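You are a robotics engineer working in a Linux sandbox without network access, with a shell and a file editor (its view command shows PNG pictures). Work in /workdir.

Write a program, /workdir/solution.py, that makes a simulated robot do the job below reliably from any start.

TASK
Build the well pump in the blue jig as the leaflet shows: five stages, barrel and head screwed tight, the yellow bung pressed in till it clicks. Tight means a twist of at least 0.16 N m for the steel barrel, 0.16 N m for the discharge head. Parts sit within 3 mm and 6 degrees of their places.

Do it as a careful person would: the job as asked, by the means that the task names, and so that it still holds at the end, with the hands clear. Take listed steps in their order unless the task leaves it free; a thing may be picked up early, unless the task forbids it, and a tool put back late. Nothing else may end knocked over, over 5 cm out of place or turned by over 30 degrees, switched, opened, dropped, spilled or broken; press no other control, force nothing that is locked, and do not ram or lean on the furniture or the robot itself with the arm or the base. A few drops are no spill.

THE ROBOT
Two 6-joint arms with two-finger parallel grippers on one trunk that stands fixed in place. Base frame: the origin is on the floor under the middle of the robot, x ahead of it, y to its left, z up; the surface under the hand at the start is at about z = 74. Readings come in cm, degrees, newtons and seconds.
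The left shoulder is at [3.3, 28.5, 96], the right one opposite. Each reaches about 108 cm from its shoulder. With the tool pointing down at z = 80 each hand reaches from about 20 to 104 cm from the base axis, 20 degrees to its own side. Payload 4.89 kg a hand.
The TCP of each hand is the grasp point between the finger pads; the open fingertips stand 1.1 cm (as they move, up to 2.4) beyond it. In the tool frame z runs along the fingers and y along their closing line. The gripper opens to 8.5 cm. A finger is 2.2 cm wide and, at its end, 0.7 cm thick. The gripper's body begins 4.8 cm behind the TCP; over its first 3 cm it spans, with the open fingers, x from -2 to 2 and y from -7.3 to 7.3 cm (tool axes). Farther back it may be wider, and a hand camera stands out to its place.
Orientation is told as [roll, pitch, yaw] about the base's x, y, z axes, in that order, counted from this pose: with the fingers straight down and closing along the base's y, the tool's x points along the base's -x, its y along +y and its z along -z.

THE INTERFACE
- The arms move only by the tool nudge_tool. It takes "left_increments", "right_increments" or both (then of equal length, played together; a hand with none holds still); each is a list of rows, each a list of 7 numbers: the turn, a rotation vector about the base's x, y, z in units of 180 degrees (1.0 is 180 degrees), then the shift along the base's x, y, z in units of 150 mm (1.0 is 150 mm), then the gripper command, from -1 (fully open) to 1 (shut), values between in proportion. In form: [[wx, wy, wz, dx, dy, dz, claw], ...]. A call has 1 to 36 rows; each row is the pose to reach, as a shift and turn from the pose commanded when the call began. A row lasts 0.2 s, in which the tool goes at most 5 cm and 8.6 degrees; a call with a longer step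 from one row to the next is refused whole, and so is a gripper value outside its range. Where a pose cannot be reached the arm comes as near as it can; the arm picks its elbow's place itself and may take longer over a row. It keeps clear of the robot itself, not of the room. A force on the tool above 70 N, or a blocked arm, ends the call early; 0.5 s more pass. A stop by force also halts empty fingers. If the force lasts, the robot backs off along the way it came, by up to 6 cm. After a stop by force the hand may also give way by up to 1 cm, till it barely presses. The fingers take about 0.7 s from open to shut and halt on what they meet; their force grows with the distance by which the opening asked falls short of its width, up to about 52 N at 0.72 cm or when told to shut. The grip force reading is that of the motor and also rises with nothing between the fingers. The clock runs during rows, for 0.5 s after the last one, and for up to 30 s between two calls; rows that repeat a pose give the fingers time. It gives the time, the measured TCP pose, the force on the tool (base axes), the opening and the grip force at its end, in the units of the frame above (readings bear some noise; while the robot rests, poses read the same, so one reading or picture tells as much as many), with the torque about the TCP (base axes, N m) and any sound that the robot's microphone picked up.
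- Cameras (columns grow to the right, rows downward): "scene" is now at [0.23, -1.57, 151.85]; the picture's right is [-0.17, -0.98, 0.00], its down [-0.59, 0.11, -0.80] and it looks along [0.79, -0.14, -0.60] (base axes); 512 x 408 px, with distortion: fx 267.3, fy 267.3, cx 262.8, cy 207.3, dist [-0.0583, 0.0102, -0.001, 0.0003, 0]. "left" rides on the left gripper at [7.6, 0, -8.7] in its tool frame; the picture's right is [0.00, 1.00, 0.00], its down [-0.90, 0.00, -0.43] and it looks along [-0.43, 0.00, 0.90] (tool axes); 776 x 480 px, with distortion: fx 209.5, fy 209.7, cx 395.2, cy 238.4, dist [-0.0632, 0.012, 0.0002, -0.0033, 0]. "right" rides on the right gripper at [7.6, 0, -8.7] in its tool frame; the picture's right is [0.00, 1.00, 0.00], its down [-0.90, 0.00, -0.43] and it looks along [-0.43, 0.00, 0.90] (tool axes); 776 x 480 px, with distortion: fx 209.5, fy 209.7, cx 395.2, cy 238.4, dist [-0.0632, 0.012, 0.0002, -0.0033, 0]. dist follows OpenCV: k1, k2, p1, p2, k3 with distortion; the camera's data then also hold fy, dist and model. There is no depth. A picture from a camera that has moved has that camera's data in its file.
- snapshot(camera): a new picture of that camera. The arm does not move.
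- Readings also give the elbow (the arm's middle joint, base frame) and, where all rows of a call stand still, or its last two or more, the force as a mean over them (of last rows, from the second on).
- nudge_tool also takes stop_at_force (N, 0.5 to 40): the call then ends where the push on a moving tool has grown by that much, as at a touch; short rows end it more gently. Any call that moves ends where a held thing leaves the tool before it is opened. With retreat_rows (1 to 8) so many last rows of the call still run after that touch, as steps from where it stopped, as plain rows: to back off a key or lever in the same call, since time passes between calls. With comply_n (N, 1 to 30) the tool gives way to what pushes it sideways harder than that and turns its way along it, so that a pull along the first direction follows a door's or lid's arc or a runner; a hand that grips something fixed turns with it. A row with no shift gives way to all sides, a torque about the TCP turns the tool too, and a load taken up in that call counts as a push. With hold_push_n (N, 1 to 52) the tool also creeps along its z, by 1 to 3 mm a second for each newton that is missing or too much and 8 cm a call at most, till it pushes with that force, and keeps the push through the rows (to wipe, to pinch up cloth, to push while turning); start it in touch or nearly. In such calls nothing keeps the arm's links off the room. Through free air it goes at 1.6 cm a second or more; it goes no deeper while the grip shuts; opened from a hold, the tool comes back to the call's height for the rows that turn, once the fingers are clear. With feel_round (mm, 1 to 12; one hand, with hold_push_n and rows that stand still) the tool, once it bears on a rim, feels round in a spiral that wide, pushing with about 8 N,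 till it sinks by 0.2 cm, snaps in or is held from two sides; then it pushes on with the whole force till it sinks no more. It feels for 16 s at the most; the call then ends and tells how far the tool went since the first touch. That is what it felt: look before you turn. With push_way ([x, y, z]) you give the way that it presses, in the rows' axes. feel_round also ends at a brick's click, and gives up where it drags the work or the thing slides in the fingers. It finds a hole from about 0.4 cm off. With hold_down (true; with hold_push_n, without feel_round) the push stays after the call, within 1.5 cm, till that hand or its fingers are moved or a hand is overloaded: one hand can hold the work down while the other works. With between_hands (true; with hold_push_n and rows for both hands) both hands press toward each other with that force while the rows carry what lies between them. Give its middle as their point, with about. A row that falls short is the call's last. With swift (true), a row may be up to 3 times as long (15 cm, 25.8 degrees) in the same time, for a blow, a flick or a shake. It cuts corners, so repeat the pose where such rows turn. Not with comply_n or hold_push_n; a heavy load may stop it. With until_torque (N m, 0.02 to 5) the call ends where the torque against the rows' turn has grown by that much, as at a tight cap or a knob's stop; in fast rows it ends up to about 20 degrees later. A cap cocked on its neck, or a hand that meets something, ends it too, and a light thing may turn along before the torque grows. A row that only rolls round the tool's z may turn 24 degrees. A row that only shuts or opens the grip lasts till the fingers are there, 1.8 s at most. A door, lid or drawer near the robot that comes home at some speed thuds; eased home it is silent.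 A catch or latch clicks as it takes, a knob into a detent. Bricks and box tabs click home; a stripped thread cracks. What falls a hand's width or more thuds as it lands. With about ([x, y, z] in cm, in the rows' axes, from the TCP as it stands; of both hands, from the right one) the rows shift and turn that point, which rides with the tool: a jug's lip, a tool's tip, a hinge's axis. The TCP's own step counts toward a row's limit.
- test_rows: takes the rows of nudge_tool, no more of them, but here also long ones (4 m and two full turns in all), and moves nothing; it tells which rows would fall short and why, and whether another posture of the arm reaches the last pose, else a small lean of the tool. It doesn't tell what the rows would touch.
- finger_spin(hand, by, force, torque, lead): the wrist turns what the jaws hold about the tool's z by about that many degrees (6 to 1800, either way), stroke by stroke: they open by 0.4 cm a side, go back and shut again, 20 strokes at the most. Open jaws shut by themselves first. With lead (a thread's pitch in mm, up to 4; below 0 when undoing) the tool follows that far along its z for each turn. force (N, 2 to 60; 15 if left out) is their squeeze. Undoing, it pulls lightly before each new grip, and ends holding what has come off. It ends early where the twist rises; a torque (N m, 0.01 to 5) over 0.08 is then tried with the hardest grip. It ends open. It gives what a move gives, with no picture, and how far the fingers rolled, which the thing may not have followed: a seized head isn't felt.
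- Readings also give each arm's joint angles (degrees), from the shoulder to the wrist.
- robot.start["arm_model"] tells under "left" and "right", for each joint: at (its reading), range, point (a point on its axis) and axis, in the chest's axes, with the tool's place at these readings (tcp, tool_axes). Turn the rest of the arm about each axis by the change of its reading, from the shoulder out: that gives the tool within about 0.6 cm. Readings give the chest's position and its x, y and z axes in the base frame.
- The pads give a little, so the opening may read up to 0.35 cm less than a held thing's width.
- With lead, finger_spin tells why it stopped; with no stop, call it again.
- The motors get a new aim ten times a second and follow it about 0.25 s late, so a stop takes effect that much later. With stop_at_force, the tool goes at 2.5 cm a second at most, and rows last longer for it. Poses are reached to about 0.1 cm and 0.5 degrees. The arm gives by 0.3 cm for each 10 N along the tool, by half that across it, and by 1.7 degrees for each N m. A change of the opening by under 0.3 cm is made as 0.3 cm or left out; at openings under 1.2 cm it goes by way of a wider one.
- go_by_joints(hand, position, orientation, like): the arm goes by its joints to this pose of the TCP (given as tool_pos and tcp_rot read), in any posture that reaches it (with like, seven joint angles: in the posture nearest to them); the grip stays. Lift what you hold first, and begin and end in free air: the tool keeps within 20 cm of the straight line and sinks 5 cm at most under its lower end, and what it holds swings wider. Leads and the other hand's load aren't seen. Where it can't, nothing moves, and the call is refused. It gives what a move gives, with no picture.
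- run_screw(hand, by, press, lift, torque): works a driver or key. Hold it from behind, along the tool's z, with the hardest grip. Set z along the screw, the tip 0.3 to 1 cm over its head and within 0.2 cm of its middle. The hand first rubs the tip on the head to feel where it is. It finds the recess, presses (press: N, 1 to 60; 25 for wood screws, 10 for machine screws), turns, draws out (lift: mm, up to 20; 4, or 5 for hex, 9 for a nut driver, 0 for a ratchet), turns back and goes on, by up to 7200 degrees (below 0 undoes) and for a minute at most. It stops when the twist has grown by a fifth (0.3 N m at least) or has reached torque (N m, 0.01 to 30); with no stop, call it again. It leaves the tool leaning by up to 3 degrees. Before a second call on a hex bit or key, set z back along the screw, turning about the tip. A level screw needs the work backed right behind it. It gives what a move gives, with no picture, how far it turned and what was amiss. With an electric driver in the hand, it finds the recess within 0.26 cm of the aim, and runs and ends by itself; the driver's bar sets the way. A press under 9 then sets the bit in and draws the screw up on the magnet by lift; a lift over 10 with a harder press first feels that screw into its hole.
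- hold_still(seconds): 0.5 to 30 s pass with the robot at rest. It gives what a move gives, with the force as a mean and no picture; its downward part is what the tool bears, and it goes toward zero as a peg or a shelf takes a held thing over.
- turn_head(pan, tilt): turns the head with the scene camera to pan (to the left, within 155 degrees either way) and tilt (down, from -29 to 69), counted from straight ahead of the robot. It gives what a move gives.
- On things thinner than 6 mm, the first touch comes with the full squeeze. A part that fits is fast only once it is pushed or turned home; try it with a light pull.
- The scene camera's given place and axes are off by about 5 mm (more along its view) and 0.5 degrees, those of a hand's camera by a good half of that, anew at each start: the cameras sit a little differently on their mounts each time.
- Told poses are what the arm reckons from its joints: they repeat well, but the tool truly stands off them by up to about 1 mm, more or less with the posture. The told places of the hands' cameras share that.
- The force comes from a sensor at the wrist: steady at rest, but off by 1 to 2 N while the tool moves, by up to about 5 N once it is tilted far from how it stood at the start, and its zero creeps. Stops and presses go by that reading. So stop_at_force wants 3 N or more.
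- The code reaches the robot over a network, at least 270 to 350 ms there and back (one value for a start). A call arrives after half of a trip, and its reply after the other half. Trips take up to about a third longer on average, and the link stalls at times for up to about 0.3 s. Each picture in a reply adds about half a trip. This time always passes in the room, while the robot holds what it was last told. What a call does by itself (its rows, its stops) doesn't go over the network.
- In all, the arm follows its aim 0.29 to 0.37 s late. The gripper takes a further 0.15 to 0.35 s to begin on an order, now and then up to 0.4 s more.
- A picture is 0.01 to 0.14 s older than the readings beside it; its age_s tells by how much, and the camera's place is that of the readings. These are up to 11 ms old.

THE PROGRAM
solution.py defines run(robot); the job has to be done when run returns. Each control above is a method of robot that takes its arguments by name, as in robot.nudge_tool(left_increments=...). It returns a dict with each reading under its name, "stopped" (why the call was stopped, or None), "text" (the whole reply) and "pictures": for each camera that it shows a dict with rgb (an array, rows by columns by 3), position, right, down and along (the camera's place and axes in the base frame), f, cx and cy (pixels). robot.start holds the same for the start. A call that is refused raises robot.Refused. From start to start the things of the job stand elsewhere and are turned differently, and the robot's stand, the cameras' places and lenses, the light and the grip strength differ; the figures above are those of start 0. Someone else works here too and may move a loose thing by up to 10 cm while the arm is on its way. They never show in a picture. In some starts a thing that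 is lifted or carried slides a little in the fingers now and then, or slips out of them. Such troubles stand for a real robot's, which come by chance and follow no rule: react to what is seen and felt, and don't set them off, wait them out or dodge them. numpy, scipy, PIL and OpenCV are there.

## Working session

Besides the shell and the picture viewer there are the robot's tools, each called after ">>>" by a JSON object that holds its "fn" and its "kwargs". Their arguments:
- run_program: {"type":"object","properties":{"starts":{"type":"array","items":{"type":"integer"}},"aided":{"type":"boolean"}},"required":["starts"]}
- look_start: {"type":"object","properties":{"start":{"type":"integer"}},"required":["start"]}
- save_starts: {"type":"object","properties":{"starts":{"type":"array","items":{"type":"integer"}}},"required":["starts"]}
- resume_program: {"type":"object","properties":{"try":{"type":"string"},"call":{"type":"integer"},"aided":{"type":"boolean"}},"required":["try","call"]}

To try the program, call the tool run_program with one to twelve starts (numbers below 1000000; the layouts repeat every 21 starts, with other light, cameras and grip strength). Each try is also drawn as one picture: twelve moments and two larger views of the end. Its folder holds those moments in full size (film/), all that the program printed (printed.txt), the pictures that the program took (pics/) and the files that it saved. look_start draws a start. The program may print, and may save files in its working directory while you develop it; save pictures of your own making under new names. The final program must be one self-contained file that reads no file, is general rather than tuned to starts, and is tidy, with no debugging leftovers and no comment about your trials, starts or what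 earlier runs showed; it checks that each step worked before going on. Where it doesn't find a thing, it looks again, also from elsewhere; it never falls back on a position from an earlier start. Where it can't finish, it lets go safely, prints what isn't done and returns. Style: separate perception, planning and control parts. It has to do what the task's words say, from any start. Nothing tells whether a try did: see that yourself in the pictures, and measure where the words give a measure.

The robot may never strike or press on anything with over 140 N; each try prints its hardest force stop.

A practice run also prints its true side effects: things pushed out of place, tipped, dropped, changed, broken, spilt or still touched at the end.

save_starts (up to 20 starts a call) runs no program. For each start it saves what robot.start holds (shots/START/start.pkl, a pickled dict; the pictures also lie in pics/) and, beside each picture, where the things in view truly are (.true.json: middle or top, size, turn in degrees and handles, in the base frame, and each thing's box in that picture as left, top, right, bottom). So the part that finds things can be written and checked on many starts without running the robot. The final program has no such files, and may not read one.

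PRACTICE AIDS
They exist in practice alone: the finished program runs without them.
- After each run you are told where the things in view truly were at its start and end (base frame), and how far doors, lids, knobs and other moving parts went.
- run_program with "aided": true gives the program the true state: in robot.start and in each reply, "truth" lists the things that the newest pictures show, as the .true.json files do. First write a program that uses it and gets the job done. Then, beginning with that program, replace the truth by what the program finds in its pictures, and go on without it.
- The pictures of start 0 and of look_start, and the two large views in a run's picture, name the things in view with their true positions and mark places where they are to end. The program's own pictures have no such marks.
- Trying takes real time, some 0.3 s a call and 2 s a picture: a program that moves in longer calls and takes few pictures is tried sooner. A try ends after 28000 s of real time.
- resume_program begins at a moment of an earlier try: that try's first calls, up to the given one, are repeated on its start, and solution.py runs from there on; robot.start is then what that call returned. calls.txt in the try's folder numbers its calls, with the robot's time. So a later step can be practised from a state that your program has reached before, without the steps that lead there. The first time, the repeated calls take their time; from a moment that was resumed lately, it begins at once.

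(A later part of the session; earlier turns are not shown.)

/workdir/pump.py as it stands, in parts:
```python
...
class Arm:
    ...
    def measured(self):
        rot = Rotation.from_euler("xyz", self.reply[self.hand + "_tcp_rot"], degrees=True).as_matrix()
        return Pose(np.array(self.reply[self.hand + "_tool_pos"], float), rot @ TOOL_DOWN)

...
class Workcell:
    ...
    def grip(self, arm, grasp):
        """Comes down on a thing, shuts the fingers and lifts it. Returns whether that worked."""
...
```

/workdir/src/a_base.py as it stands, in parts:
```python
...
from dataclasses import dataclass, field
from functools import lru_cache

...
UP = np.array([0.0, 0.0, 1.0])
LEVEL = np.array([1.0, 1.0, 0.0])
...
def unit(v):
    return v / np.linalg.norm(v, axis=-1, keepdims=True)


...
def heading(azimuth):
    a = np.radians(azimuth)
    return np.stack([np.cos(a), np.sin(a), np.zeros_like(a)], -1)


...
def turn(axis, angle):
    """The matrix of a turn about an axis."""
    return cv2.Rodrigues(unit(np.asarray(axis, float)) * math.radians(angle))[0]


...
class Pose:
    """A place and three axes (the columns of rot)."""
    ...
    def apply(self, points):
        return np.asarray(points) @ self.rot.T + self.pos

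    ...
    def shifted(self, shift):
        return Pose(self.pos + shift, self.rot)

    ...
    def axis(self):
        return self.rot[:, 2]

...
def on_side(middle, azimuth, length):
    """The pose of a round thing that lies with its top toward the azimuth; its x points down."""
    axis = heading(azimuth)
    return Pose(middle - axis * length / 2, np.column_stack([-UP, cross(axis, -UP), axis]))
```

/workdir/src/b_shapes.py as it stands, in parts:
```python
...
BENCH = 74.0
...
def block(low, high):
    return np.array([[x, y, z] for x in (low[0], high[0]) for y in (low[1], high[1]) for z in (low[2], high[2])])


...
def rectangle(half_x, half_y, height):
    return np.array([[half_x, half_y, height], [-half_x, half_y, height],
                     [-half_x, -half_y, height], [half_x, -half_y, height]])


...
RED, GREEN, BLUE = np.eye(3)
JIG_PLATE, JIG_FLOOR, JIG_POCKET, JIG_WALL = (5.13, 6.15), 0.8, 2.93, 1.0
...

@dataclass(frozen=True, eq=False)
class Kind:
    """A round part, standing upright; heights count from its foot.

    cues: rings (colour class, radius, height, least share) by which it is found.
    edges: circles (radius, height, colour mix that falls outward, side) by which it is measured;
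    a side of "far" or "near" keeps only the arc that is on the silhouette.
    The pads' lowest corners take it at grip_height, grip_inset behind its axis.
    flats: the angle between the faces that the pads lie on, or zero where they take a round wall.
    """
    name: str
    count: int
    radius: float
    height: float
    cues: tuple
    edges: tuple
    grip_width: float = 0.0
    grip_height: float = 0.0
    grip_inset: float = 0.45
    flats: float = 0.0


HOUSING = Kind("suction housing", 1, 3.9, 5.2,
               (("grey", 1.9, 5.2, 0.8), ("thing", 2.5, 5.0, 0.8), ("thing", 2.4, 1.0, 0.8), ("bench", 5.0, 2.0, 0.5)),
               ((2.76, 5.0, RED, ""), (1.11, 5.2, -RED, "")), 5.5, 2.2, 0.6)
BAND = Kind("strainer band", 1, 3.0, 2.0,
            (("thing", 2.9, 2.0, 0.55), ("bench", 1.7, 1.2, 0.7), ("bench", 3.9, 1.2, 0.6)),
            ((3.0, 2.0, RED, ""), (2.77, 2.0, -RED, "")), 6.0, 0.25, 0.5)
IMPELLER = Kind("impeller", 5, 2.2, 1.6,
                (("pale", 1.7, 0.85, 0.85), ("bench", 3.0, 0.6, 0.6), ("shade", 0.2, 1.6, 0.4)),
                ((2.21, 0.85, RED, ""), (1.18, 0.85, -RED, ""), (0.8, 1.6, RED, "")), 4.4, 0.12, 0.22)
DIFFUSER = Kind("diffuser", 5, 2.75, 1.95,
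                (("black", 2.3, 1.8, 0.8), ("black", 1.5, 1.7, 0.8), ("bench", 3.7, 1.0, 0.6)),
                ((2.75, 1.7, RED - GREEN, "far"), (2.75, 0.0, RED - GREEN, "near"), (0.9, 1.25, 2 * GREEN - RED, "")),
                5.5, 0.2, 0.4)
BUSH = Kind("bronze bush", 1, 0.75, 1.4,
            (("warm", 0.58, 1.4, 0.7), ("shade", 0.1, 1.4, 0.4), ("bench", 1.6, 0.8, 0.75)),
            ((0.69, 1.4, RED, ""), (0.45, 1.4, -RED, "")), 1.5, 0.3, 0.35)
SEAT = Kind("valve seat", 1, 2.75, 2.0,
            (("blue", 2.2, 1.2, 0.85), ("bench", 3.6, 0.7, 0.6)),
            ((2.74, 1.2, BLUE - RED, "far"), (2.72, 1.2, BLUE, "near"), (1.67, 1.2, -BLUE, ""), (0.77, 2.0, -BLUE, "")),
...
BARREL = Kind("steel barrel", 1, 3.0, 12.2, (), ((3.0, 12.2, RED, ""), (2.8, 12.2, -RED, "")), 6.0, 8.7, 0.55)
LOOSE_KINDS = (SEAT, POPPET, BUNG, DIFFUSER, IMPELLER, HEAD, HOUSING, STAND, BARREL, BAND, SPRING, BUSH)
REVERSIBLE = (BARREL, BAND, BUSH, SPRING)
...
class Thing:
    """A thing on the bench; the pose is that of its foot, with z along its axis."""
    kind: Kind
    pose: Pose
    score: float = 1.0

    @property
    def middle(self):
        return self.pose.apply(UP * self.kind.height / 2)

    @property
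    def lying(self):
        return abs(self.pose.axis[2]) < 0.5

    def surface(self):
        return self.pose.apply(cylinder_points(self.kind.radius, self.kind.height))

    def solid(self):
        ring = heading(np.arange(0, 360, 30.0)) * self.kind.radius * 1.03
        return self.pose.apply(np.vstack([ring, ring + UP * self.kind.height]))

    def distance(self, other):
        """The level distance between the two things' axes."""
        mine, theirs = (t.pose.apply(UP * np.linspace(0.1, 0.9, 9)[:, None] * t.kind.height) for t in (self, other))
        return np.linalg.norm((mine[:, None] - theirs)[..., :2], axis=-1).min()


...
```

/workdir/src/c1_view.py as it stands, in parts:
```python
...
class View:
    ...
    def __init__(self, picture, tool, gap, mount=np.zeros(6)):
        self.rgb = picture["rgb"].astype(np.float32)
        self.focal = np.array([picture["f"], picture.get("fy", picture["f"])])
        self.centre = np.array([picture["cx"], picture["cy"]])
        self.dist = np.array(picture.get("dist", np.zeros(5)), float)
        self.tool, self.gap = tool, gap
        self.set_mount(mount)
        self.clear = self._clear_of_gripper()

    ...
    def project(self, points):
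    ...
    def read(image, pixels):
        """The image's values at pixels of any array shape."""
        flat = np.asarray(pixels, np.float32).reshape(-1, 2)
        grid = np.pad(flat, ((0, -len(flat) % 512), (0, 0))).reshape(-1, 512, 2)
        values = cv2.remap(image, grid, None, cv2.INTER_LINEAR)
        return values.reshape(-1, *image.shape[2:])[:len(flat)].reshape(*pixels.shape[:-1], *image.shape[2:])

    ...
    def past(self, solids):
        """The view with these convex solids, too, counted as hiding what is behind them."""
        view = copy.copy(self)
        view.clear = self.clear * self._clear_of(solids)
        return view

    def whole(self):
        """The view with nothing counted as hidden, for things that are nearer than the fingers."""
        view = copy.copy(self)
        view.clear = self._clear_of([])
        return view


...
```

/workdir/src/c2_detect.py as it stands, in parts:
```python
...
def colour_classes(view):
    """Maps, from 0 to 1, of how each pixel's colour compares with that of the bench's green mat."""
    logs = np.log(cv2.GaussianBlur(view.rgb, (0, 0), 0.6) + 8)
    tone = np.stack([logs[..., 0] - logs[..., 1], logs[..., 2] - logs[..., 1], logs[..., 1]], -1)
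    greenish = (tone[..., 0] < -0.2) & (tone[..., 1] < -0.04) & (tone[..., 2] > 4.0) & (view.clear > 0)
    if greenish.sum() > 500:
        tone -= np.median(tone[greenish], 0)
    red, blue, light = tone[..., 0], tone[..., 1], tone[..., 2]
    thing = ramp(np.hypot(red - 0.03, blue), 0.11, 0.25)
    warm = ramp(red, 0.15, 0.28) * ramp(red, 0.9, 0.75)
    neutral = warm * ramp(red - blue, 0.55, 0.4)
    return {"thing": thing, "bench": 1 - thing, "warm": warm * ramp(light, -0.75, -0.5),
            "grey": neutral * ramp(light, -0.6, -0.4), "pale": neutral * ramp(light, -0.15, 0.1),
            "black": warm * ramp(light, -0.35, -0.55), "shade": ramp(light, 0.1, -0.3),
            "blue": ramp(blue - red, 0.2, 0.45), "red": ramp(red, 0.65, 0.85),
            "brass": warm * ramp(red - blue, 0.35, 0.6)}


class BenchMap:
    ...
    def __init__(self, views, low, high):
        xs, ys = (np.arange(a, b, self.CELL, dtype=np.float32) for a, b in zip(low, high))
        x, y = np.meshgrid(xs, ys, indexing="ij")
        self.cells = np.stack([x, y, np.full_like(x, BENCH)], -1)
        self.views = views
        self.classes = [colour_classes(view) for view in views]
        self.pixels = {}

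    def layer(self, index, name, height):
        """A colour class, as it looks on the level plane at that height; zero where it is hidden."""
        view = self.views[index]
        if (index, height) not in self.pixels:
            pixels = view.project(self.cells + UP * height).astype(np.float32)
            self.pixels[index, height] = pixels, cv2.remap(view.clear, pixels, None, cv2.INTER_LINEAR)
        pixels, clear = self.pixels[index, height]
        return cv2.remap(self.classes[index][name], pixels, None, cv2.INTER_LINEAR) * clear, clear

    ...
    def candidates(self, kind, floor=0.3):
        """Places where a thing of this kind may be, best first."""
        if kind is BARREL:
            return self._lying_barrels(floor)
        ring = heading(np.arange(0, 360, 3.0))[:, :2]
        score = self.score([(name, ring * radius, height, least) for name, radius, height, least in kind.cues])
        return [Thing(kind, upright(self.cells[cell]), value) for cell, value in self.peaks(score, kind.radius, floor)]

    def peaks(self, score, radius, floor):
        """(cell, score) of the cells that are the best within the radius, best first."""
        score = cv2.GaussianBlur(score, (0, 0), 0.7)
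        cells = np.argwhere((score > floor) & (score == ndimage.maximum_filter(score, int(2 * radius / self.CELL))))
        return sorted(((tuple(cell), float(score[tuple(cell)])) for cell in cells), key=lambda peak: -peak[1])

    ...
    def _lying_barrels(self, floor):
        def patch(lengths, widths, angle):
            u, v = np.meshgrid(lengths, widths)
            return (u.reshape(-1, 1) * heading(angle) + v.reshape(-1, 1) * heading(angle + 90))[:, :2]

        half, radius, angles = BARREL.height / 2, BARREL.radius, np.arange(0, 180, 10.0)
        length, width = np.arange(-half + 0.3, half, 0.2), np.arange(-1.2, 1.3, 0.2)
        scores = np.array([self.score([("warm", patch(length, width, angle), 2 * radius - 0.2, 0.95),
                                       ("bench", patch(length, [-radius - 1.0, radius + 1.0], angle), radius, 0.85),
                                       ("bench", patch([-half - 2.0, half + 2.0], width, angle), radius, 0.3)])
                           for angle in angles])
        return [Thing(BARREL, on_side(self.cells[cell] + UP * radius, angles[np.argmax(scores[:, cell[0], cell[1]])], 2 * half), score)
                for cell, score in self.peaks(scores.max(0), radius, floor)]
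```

View /workdir/tmp/a.png

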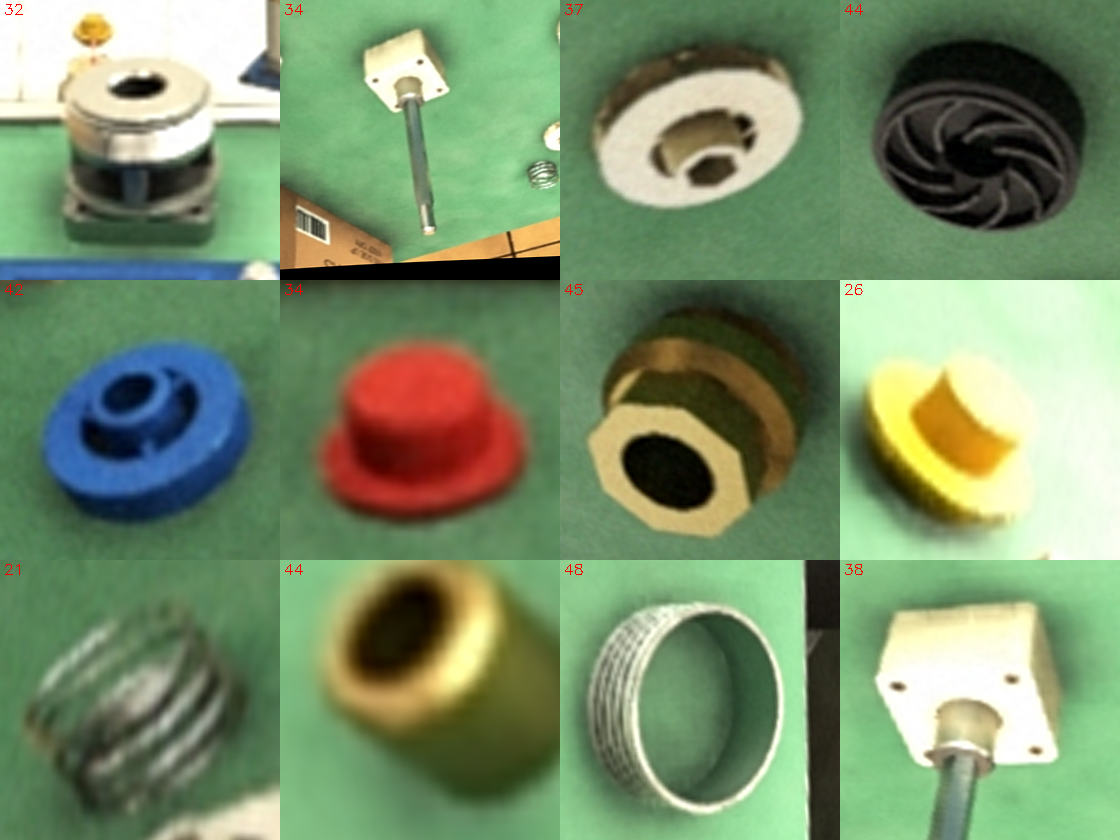

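```bash
cd /workdir && cp -r src tmp/src_v2 && python3 - <<'E'
def sub(f,a,b):
    s=open(f).read(); assert s.count(a)==1,(f,s.count(a),a); open(f,'w').write(s.replace(a,b))
def between(f,a,z,b):
    s=open(f).read(); i=s.index(a); j=s.index(z,i) if z else len(s); open(f,'w').write(s[:i]+b+s[j:])
# ---------------- shapes
f='src/b_shapes.py'
between(f,'@dataclass(frozen=True, eq=False)\nclass Kind','LOOSE_KINDS =','''@dataclass(frozen=True, eq=False)
class Kind:
    """A round part, standing upright; heights count from its foot.

    profile: (radius, height of its top) of the cylinders that it is stacked from; bore: the radius of a wide hole.
    cues: rings (colour class, radius, height, least share) by which it is found.
    edges: circles (radius, height, colour mix that falls outward, side) by which it is measured;
    a side of "far" or "near" keeps only the arc that is on the silhouette.
    grip: the fingers' opening on it, the height of the pads' lowest corners and how far these stay behind its axis.
    flats: the angle between the faces that the pads lie on, or zero where they take a round wall.
    lean: how far the fingers lean from upright when they hold it.
    """
    name: str
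    count: int
    profile: tuple
    cues: tuple = ()
    edges: tuple = ()
    grip: tuple = (0.0, 0.0, 0.0)
    bore: float = 0.0
    flats: float = 0.0
    lean: float = 35.0

    @cached_property
    def radius(self):
        return max(radius for radius, _ in self.profile)

    @property
    def height(self):
        return self.profile[-1][1]

    @property
    def grip_width(self):
        return self.grip[0]

    @property
    def is_long(self):
        return self.height > 10.0

    @cached_property
    def rims(self):
        """Points on the lower and the upper rim of each cylinder."""
        ring, feet = heading(np.arange(0, 360, 18.0)), (0.0, *(top for _, top in self.profile))
        return np.array([np.vstack([ring * radius + UP * foot, ring * radius + UP * top])
                         for (radius, top), foot in zip(self.profile, feet)])

    @cached_property
    def flip(self):
        """The part turned end for end, in its own axes."""
        return Pose(UP * self.height, turn([1, 0, 0], 180))

    def resting(self, rot, place):
        """The pose with these axes in which it touches the bench's level, with its middle over the place."""
        foot = (place - rot[:, 2] * self.height / 2) * LEVEL
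        return Pose(foot + UP * (BENCH - (self.rims @ rot[2]).min()), rot)


HOUSING = Kind("suction housing", 1, ((3.9, 0.2), (3.0, 1.0), (2.76, 5.0), (2.3, 5.2)),
               (("grey", 1.9, 5.2, 0.8), ("thing", 2.5, 5.0, 0.8), ("thing", 2.4, 1.0, 0.8), ("bench", 5.0, 2.0, 0.5)),
               ((2.76, 5.0, RED, ""), (1.11, 5.2, -RED, "")), (5.5, 2.2, 0.6))
BAND = Kind("strainer band", 1, ((3.0, 2.0),),
            (("thing", 2.9, 2.0, 0.55), ("bench", 1.7, 1.2, 0.7), ("bench", 3.9, 1.2, 0.6)),
            ((3.0, 2.0, RED, ""), (2.77, 2.0, -RED, "")), (6.0, 0.25, 0.5), bore=2.77)
IMPELLER = Kind("impeller", 5, ((2.2, 0.85), (0.8, 1.6)),
                (("pale", 1.7, 0.85, 0.85), ("bench", 3.0, 0.6, 0.6), ("shade", 0.2, 1.6, 0.4)),
                ((2.21, 0.85, RED, ""), (1.18, 0.85, -RED, ""), (0.8, 1.6, RED, "")), (4.4, 0.12, 0.22))
DIFFUSER = Kind("diffuser", 5, ((2.75, 1.7), (2.45, 1.95)),
                (("black", 2.3, 1.8, 0.8), ("black", 1.5, 1.7, 0.8), ("bench", 3.7, 1.0, 0.6)),
                ((2.75, 1.7, RED - GREEN, "far"), (2.75, 0.0, RED - GREEN, "near"), (0.9, 1.25, 2 * GREEN - RED, "")),
                (5.5, 0.2, 0.4))
BUSH = Kind("bronze bush", 1, ((0.75, 1.4),),
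            (("warm", 0.58, 1.4, 0.7), ("shade", 0.1, 1.4, 0.4), ("bench", 1.6, 0.8, 0.75)),
            ((0.69, 1.4, RED, ""), (0.45, 1.4, -RED, "")), (1.5, 0.3, 0.35))
SEAT = Kind("valve seat", 1, ((2.75, 1.2), (1.05, 2.0)),
            (("blue", 2.2, 1.2, 0.85), ("bench", 3.6, 0.7, 0.6)),
            ((2.74, 1.2, BLUE - RED, "far"), (2.72, 1.2, BLUE, "near"), (1.67, 1.2, -BLUE, ""), (0.77, 2.0, -BLUE, "")),
            (5.5, 0.15, 0.35))
POPPET = Kind("valve poppet", 1, ((2.0, 0.4), (1.35, 1.9)),
              (("red", 1.6, 0.5, 0.85), ("red", 0.6, 1.9, 0.85), ("bench", 2.9, 0.6, 0.6)),
              ((2.0, 0.4, RED - GREEN, "far"), (2.0, 0.0, RED - GREEN, "near"), (1.25, 1.9, RED, "")), (2.7, 0.65, 0.4))
SPRING = Kind("valve spring", 1, ((1.65, 1.7),),
              (("thing", 1.57, 0.9, 0.45), ("bench", 0.6, 0.9, 0.7), ("bench", 2.6, 0.9, 0.7)),
              ((1.65, 1.65, RED, "far"), (1.65, 0.1, RED, "near"), (1.48, 1.65, -RED, "near"), (1.48, 0.1, -RED, "far")),
              (3.3, 0.15, 0.35), bore=1.48)
HEAD = Kind("discharge head", 1, ((2.75, 1.1), (3.0, 2.15), (2.35, 4.3)),
            (("warm", 1.8, 4.3, 0.8), ("brass", 2.7, 2.2, 0.5), ("shade", 0.8, 4.3, 0.7), ("bench", 4.2, 2.0, 0.5)),
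            ((1.38, 4.3, -RED, ""), (3.0, 2.15, RED - GREEN, "far")), (4.5, 2.75, 0.55), flats=45.0)
BUNG = Kind("yellow bung", 1, ((1.38, 0.55), (1.85, 0.78), (1.0, 2.0)),
            (("brass", 1.4, 0.8, 0.85), ("brass", 0.4, 2.0, 0.85), ("bench", 2.7, 0.8, 0.6)),
            ((1.84, 0.76, RED - BLUE, "far"), (1.84, 0.76, RED, "near"), (0.97, 2.0, RED, "")), (2.0, 0.9, 0.35))
SHAFT = Kind("pump shaft", 1, ((1.0, 4.0), (0.55, 12.4), (0.38, 14.0)), (), ((0.32, 14.0, RED, ""),), (1.0, 7.5, 0.6))
BARREL = Kind("steel barrel", 1, ((3.0, 12.2),), (), ((3.0, 12.2, RED, ""), (2.8, 12.2, -RED, "")),
              (6.0, 8.7, 0.55), bore=2.8, lean=42.0)
STAND = Kind("shaft stand", 1, ((3.3, 3.0),),
             (("pale", 1.7, 3.0, 0.7), ("pale", 2.2, 3.0, 0.7), ("bench", 4.3, 2.0, 0.5)))
JIG = Kind("jig", 1, ((8.0, 1.8),), (("blue", 4.7, 0.8, 0.85), ("blue", 2.0, 0.8, 0.85), ("bench", 8.6, 0.5, 0.45)))
''')
sub(f,'''    """A thing on the bench; the pose is that of its foot, with z along its axis."""
    kind: Kind
    pose: Pose
    score: float = 1.0
''','''    """A thing on the bench; the pose is that of its foot, with z along its axis.

    either_way: its ends look alike, and nothing is known yet of which is its foot.
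    """
    kind: Kind
    pose: Pose
    score: float = 1.0
    either_way: bool = False
''')
sub(f,'''    @property
    def lying(self):
        return abs(self.pose.axis[2]) < 0.5
''','''    @property
    def standing(self):
        return self.pose.tilt < 1.0

    @property
    def lying(self):
        return abs(self.pose.axis[2]) < 0.7

    @property
    def tumbled(self):
        """Whether it lies in a way in which its edges cannot be measured."""
        return not (self.standing or (self.lying and self.kind is BARREL))
''')
sub('src/a_base.py','from functools import lru_cache','from functools import cached_property, lru_cache')
# ---------------- memory
f='src/c1_view.py'
sub(f,'self.rgb = picture["rgb"].astype(np.float32)','self.rgb = np.ascontiguousarray(picture["rgb"], np.uint8)')
sub(f,'values = cv2.remap(image, grid, None, cv2.INTER_LINEAR)','values = cv2.remap(image, grid, None, cv2.INTER_LINEAR).astype(np.float32)')
f='src/c2_detect.py'
sub(f,'cv2.GaussianBlur(view.rgb, (0, 0), 0.6)','cv2.GaussianBlur(view.rgb.astype(np.float32), (0, 0), 0.6)')
sub(f,'self.classes = [colour_classes(view) for view in views]','''self.classes = [{name: (255 * level).astype(np.uint8) for name, level in colour_classes(view).items()}
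                        for view in views]''')
sub(f,'''            pixels = view.project(self.cells + UP * height).astype(np.float32)
            self.pixels[index, height] = pixels, cv2.remap(view.clear, pixels, None, cv2.INTER_LINEAR)
        pixels, clear = self.pixels[index, height]
        return cv2.remap(self.classes[index][name], pixels, None, cv2.INTER_LINEAR) * clear, clear''',
'''            self.pixels[index, height] = view.project(self.cells + UP * height).astype(np.float32)
        shown, clear = (cv2.remap(image, self.pixels[index, height], None, cv2.INTER_LINEAR)
                        for image in (self.classes[index][name], view.clear))
        return shown * clear / 255, clear''')
sub(f,'''        if kind is BARREL:
            return self._lying''','''        self.pixels = {}
        if kind is BARREL:
            return self._lying''')
sub(f,'''        return [Thing(BARREL, on_side(self.cells[cell] + UP * radius, angles[np.argmax(scores[:, cell[0], cell[1]])], 2 * half), score)
                for cell, score in self.peaks(scores.max(0), radius, floor)]''','''        best = angles[np.argmax(scores, 0)]
        return [Thing(BARREL, on_side(self.cells[cell] + UP * radius, best[cell], BARREL.height), score, either_way=True)
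                for cell, score in self.peaks(scores.max(0), radius, floor)]''')
# ---------------- silhouettes
open('src/c3b_shadow.py','w').write('''class Silhouettes:
    """Finds a part that lies in any way, by what the views show besides the mat, the jig and the known things."""

    def __init__(self, views, jig, known):
        self.views = views
        self.evidence = [self._evidence(view, jig, known) for view in views]

    @staticmethod
    def _evidence(view, jig, known):
        """From 1 where a pixel shows something unknown to -1 where it shows mat or jig; 0 where it cannot tell."""
        classes = colour_classes(view)
        plate = jig.pose.apply(np.vstack([rectangle(*np.add(JIG_PLATE, 0.15), z) for z in (0.0, JIG_FLOOR)]))
        bolts = [jig.pose.apply(corner + block((-0.7, -0.7, 0), (0.7, 0.7, 0.5)))
                 for corner in rectangle(*np.subtract(JIG_PLATE, 1.0), JIG_FLOOR)]
        solids = [thing.pose.apply(rims * [1.06, 1.06, 1]) for thing in known for rims in thing.kind.rims]
        blue_jig = classes["blue"] * (view.whole().clear - view.whole().past([plate]).clear)
        unknown = classes["thing"] * (1 - cv2.dilate(blue_jig, np.ones((3, 3))))
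        return (unknown * 1.7 * view.past(solids + bolts).clear - 0.7 * view.past(solids + bolts).clear).astype(np.float32)

    def lumps(self, kind, bench, allowed, count=3):
        """The places on a map's grid where most of what is unknown lies."""
        seen = np.array([view.read(evidence, view.project(bench.cells + UP * 0.5)) * (unit(view.camera.pos - bench.cells)[..., 2] > 0.55)
                         for view, evidence in zip(self.views, self.evidence)])
        filled = (seen.max(0) > 0.3) * (np.minimum(seen, 0).sum(0) > -0.5) * allowed
        size = 0.7 * max(kind.radius, kind.height / 4)
        density = cv2.GaussianBlur(filled.astype(np.float32), (0, 0), size / bench.CELL)
        return [bench.cells[cell] for cell, _ in bench.peaks(density, 2 * size + 1.0, 0.02)[:count]]

    def overlap(self, kind, pose):
        """How much of the unknown a part in this pose covers, less what sticks out round it, and its area; in cm2."""
        total = area = 0.0
        for view, evidence in zip(self.views, self.evidence):
            scale = view.focal[0] / np.linalg.norm(pose.apply(UP * kind.height / 2) - view.camera.pos)
            rims = view.project(pose.apply(kind.rims))
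            margin = math.ceil(0.35 * scale)
            low = np.maximum(rims.min((0, 1)).astype(int) - margin - 1, 0)
            high = np.maximum(rims.max((0, 1)).astype(int) + margin + 2, 0)
            window = evidence[low[1]:high[1], low[0]:high[0]]
            if window.size == 0:
                continue
            mask = np.zeros(window.shape, np.uint8)
            for pixels in rims:
                cv2.fillConvexPoly(mask, cv2.convexHull(((pixels - low) * 16).astype(np.int32)), 255, cv2.LINE_AA, 4)
            if kind.bore:
                ends = view.project(pose.apply(kind.rims[0] * [*[kind.bore / kind.radius] * 2, 1])) - low
                size, hole = cv2.intersectConvexConvex(*(cv2.convexHull(end) for end in np.split(ends.astype(np.float32), 2)))
                if size > 1:
                    cv2.fillConvexPoly(mask, (hole * 16).astype(np.int32), 0, cv2.LINE_AA, 4)
            around = cv2.dilate(mask, np.ones((2 * margin + 1,) * 2, np.uint8)) - mask
            total += (np.vdot(mask, window) - np.vdot(around, np.maximum(window, 0))) / (255 * scale ** 2)
            area += np.vdot(mask, window != 0 * 1.0) / (255 * scale ** 2)
        return total, area

    def climb(self, kind, start, steps):
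        """Improves a guess (score, axes, place) by single moves; the place's z is the part's height over the bench."""
        def rated(rot, place):
            cover, area = self.overlap(kind, kind.resting(rot, place).shifted(UP * place[2]))
            return cover - 0.05 * area * min(place[2], 1.0), rot, place

        best = rated(*start[1:])
        for step in steps:
            angle = math.degrees(step / max(kind.radius, kind.height / 2))
            moves = [(np.eye(3), way * step) for way in np.vstack([np.eye(3), -np.eye(3)])]
            moves += [(turn(way, angle), np.zeros(3)) for way in np.vstack([np.eye(3)[:2], -np.eye(3)[:2]])]
            for _ in range(5):
                before = best
                for spin, shift in moves:
                    if best[2][2] + shift[2] >= 0:
                        best = max(best, rated(best[1] @ spin, best[2] + shift), key=lambda guess: guess[0])
                if best is before:
                    break
        return best

    def find(self, kind, places):
        """The part near one of the places, in the pose that fits best, or None."""
        attitudes = [np.eye(3), kind.flip.rot]
        for azimuth in np.arange(0, 360, 15.0 if kind.is_long else 45.0):
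            attitudes += [turn(UP, azimuth) @ turn([0, 1, 0], tilt) for tilt in ((90,) if kind.is_long else (25, 90, 150))]
        first = 1.5 if kind.is_long else kind.radius / 4
        guesses = [self.climb(kind, (0, rot, place - UP * BENCH), [first]) for place in places for rot in attitudes]
        guesses = sorted(guesses, key=lambda guess: -guess[0])[:6]
        guesses = [self.climb(kind, guess, first / np.array([2, 4, 8, 16])) for guess in guesses]
        if not guesses:
            return None
        _, rot, place = max(guesses, key=lambda guess: guess[0])
        pose = kind.resting(rot, place).shifted(UP * place[2])
        if kind in REVERSIBLE and pose.axis[2] < 0:
            pose = pose @ kind.flip
        cover, area = self.overlap(kind, pose)
        return Thing(kind, pose, cover / max(area, 1.0), kind in REVERSIBLE)
'''.replace("area += np.vdot(mask, window != 0 * 1.0)","area += np.sum(mask[window != 0], dtype=float)").replace('''        return (unknown * 1.7 * view.past(solids + bolts).clear - 0.7 * view.past(solids + bolts).clear).astype(np.float32)''','''        return (1.7 * unknown - 0.7) * view.past(solids + bolts).clear''').replace("to -1 where it shows mat or jig","to -0.7 where it shows mat or jig"))
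E
grep -n "grip_height\|grip_inset\|\.lying\|height < 10\|height > 10" src/*.py | cut -c1-170
```

```text
src/b_shapes.py:96:        return self.height > 10.0
src/b_shapes.py:186:        return not (self.standing or (self.lying and self.kind is BARREL))
src/c4_scene.py:13:    if thing.lying:
src/e_plan.py:123:        load = held_as(kind, lean, kind.grip_height, min(kind.grip_inset * max(35.0 / lean, 1.0), 1.0), camera_under)
src/e_plan.py:151:            for grasp in lying_grasps(hand, thing) if thing.lying else upright_grasps(hand, kin, thing, for_fitting):
src/e_plan.py:219:    return [first_clear(wished, 3.0, 9.0 if thing.kind.height < 10 or thing.lying else 4.5)]
src/g_cell.py:101:                thing.pose = thing.pose if thing.lying else keyed(kind, views, thing.pose)
src/g_cell.py:123:        arm.load = grasp.load if thing.lying else Load(kind, arm.measured.inverse() @ thing.pose)
src/g_cell.py:127:        if not thing.lying:
src/g_cell.py:212:            return grasp_for_fitting(kins, self.scene, [t for t in things if not t.lying], step, key)
src/h_build.py:192:        arm.move(arm.aim.shifted(UP * (1.0 if kind is SHAFT else kind.height - kind.grip_height + 0.9)), 1.0)
```

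```bash
cd /workdir; ls; wc -l src/*; cat build.sh; cat dev.py
```

```text
__pycache__
build.sh
data
dev.py
geo.py
kin.py
kinds_pickle.py
pics
pump.py
runs
shots
solution.py
src
start0
tmp
  131 src/a_base.py
  229 src/b_shapes.py
  156 src/c1_view.py
  100 src/c2_detect.py
  120 src/c3_fit.py
   90 src/c3b_shadow.py
  110 src/c4_scene.py
   87 src/d_kin.py
  242 src/e_plan.py
  103 src/f_arm.py
  219 src/g_cell.py
  254 src/h_build.py
 1841 total
#!/bin/sh
# joins the parts into pump.py
cd /workdir; python3 - <<'P'
import glob
parts=[open(f).read().strip('\n') for f in sorted(glob.glob('src/*.py'))]
open('pump.py','w').write('\n\n\n'.join(parts)+'\n')
P
"""development hooks: logs, saved views, resumable state"""
import sys,pickle,time,inspect,os,traceback
sys.path.insert(0,'/workdir')
import pump,kinds_pickle
from pump import *
np.set_printoptions(precision=2,suppress=True,linewidth=200)
LOG=open('log.txt','w')
def log(*a): print(*a,file=LOG,flush=True)
class Counted:
    def __init__(s,robot,n=0): s.r=robot; s.n=n; s.start=robot.start; s.Refused=robot.Refused; s.truth=None; s.last=None
    def __getattr__(s,k):
        f=getattr(s.r,k)
        def g(**kw):
            s.n+=1; r=f(**kw); s.last=r
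            if r.get('truth'): s.truth=r['truth']
            known=('time','left_','right_','chest','head pan')
            extra=[l for l in r['text'].split('\n') if l.strip() and not l.startswith(known) and 'joints allow a turn' not in l and 'changed by as much' not in l and k!='snapshot' and len(l)<400]
            if extra: log('   #',s.n,' | '.join(extra)[:420])
            return r
        return g
R=None
def where():
    return '/'.join(f.function for f in inspect.stack(0)[2:6][::-1] if f.function not in ('run','follow','<module>','<listcomp>','_run_code','_run_module_as_main'))
def hook(robot,n=0):
    global R; R=Counted(robot,n)
    play,look=Arm.play,Arm.look
    def play2(a,poses,**o):
        r='EXC'; w=where()
        try: r=play(a,poses,**o); return r
        finally:
            m=a.measured; part=(m@a.load.in_tool).pos if a.load else m.pos
            log('%d t%.0f %s %s n%d'%(R.n,a.reply['time'],a.hand[0],w,len(poses)),'part' if a.load else 'tcp',part,'az %.0f'%azimuth_of(m.axis),'off',m.pos-poses[-1].pos,'F',a.force.round(1),'T',a.torque,'gap',a.gap,a.reply[a.hand+'_grasp_force'],('STOP '+r[11:18]) if r else '')
    def look2(a):
        v=look(a); d=dict(vars(v)); d['rgb']=cv2.imencode('.png',v.rgb.astype(np.uint8))[1]; d.pop('clear'); d.update(tag=where(),hand=a.hand,load=a.load,truth=R.truth,n=R.n,step=getattr(R,'__dict__').get('step'))
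        pickle.dump(d,open('v%04d.pkl'%R.n,'wb')); log(R.n,'LOOK',a.hand[0],d['tag'],'F',a.force.round(1),'T',a.torque,'gap',a.gap); return v
    Arm.play,Arm.look=play2,look2
    return R
def save(obj,name):
    arms=obj.cell.arms.values(); keep=[a.reply for a in arms]
    for a in arms: a.robot=None; a.reply={k:v for k,v in a.reply.items() if k!='pictures'}
    pickle.dump((R.n,obj),open('state_%s.pkl'%name,'wb')); log('STATE',name,R.n)
    for a,k in zip(arms,keep): a.robot=R; a.reply=k
def truth(word,near=None):
    ts=[t for t in R.truth or [] if word in t['name']]
    if near is not None: ts=sorted(ts,key=lambda t:np.linalg.norm(np.array(t['centre'])-near))[:1]
    return [(t['centre'],t['yaw'],t['tilt'],t['foot_top_z'][0]) for t in ts]
def load(robot,run,name):
    n,obj=pickle.load(open('/workdir/runs/%s/state_%s.pkl'%(run,name),'rb')); hook(robot,n)
    for a in obj.cell.arms.values(): a.robot=R
    return obj

def watch(b):
    """logs results and saves states while a Builder works"""
    B=Builder; do,check,drop,low,work=B.do,B.check,B.after_drop,B.lower,B.work_in
    def do2(s,step):
        i=len(s.scene.pump); R.step=i; save(s,'b%d'%i); t=time.time()
        do(s,step); log('DONE',i,'real %.0f s'%(time.time()-t))
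    def check2(s,arm,step,pose):
        p=check(s,arm,step,pose)
        log('RESULT',R.step,step.kind.name,arm.hand,'part',pose.pos,'seen',p and (p.pos-pose.pos,round(p.tilt,1)),truth(step.kind.name[-4:],pose.pos+UP*step.kind.height/2)); return p
    def drop2(s,step):
        save(s,'drop%d_%d'%(R.step,R.n)); r=drop(s,step)
        print('drop',R.step,R.n,r,[(t.pose.pos,round(t.score,2)) for t in s.scene.of_kind(step.kind)][-1:],truth(step.kind.name[-4:])[:1] if step.kind.count==1 else ''); return r
    def low2(s,arm,step,over):
        l=low(s,arm,step,over); log('LEFT',R.step,'%.2f'%l); return l
    def work2(s,arm,step):
        l0=arm.part.pos[2]-step.entered; save(s,'blocked%d_%d'%(R.step,R.n)); l=work(s,arm,step); print('work',R.step,'%.2f>%.2f'%(l0,l)); return l
    B.do,B.check,B.after_drop,B.lower,B.work_in=do2,check2,drop2,low2,work2
def go(b,first=None):
    watch(b)
    try:
        if first is None: b.build()
        else:
            if first: first()
            for step in STEPS[len(b.scene.pump):]: b.do(step)
        print('BUILT')
    except (Trouble,R.Refused) as e:
        log(traceback.format_exc()); print('STOPPED',R.n,b.scene and len(b.scene.pump),e); save(b,'stopped')
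    except Exception as e:
        log(traceback.format_exc()); print('ERROR',R.n,traceback.format_exc()[-400:]); save(b,'stopped'); return
    b.finish()
```

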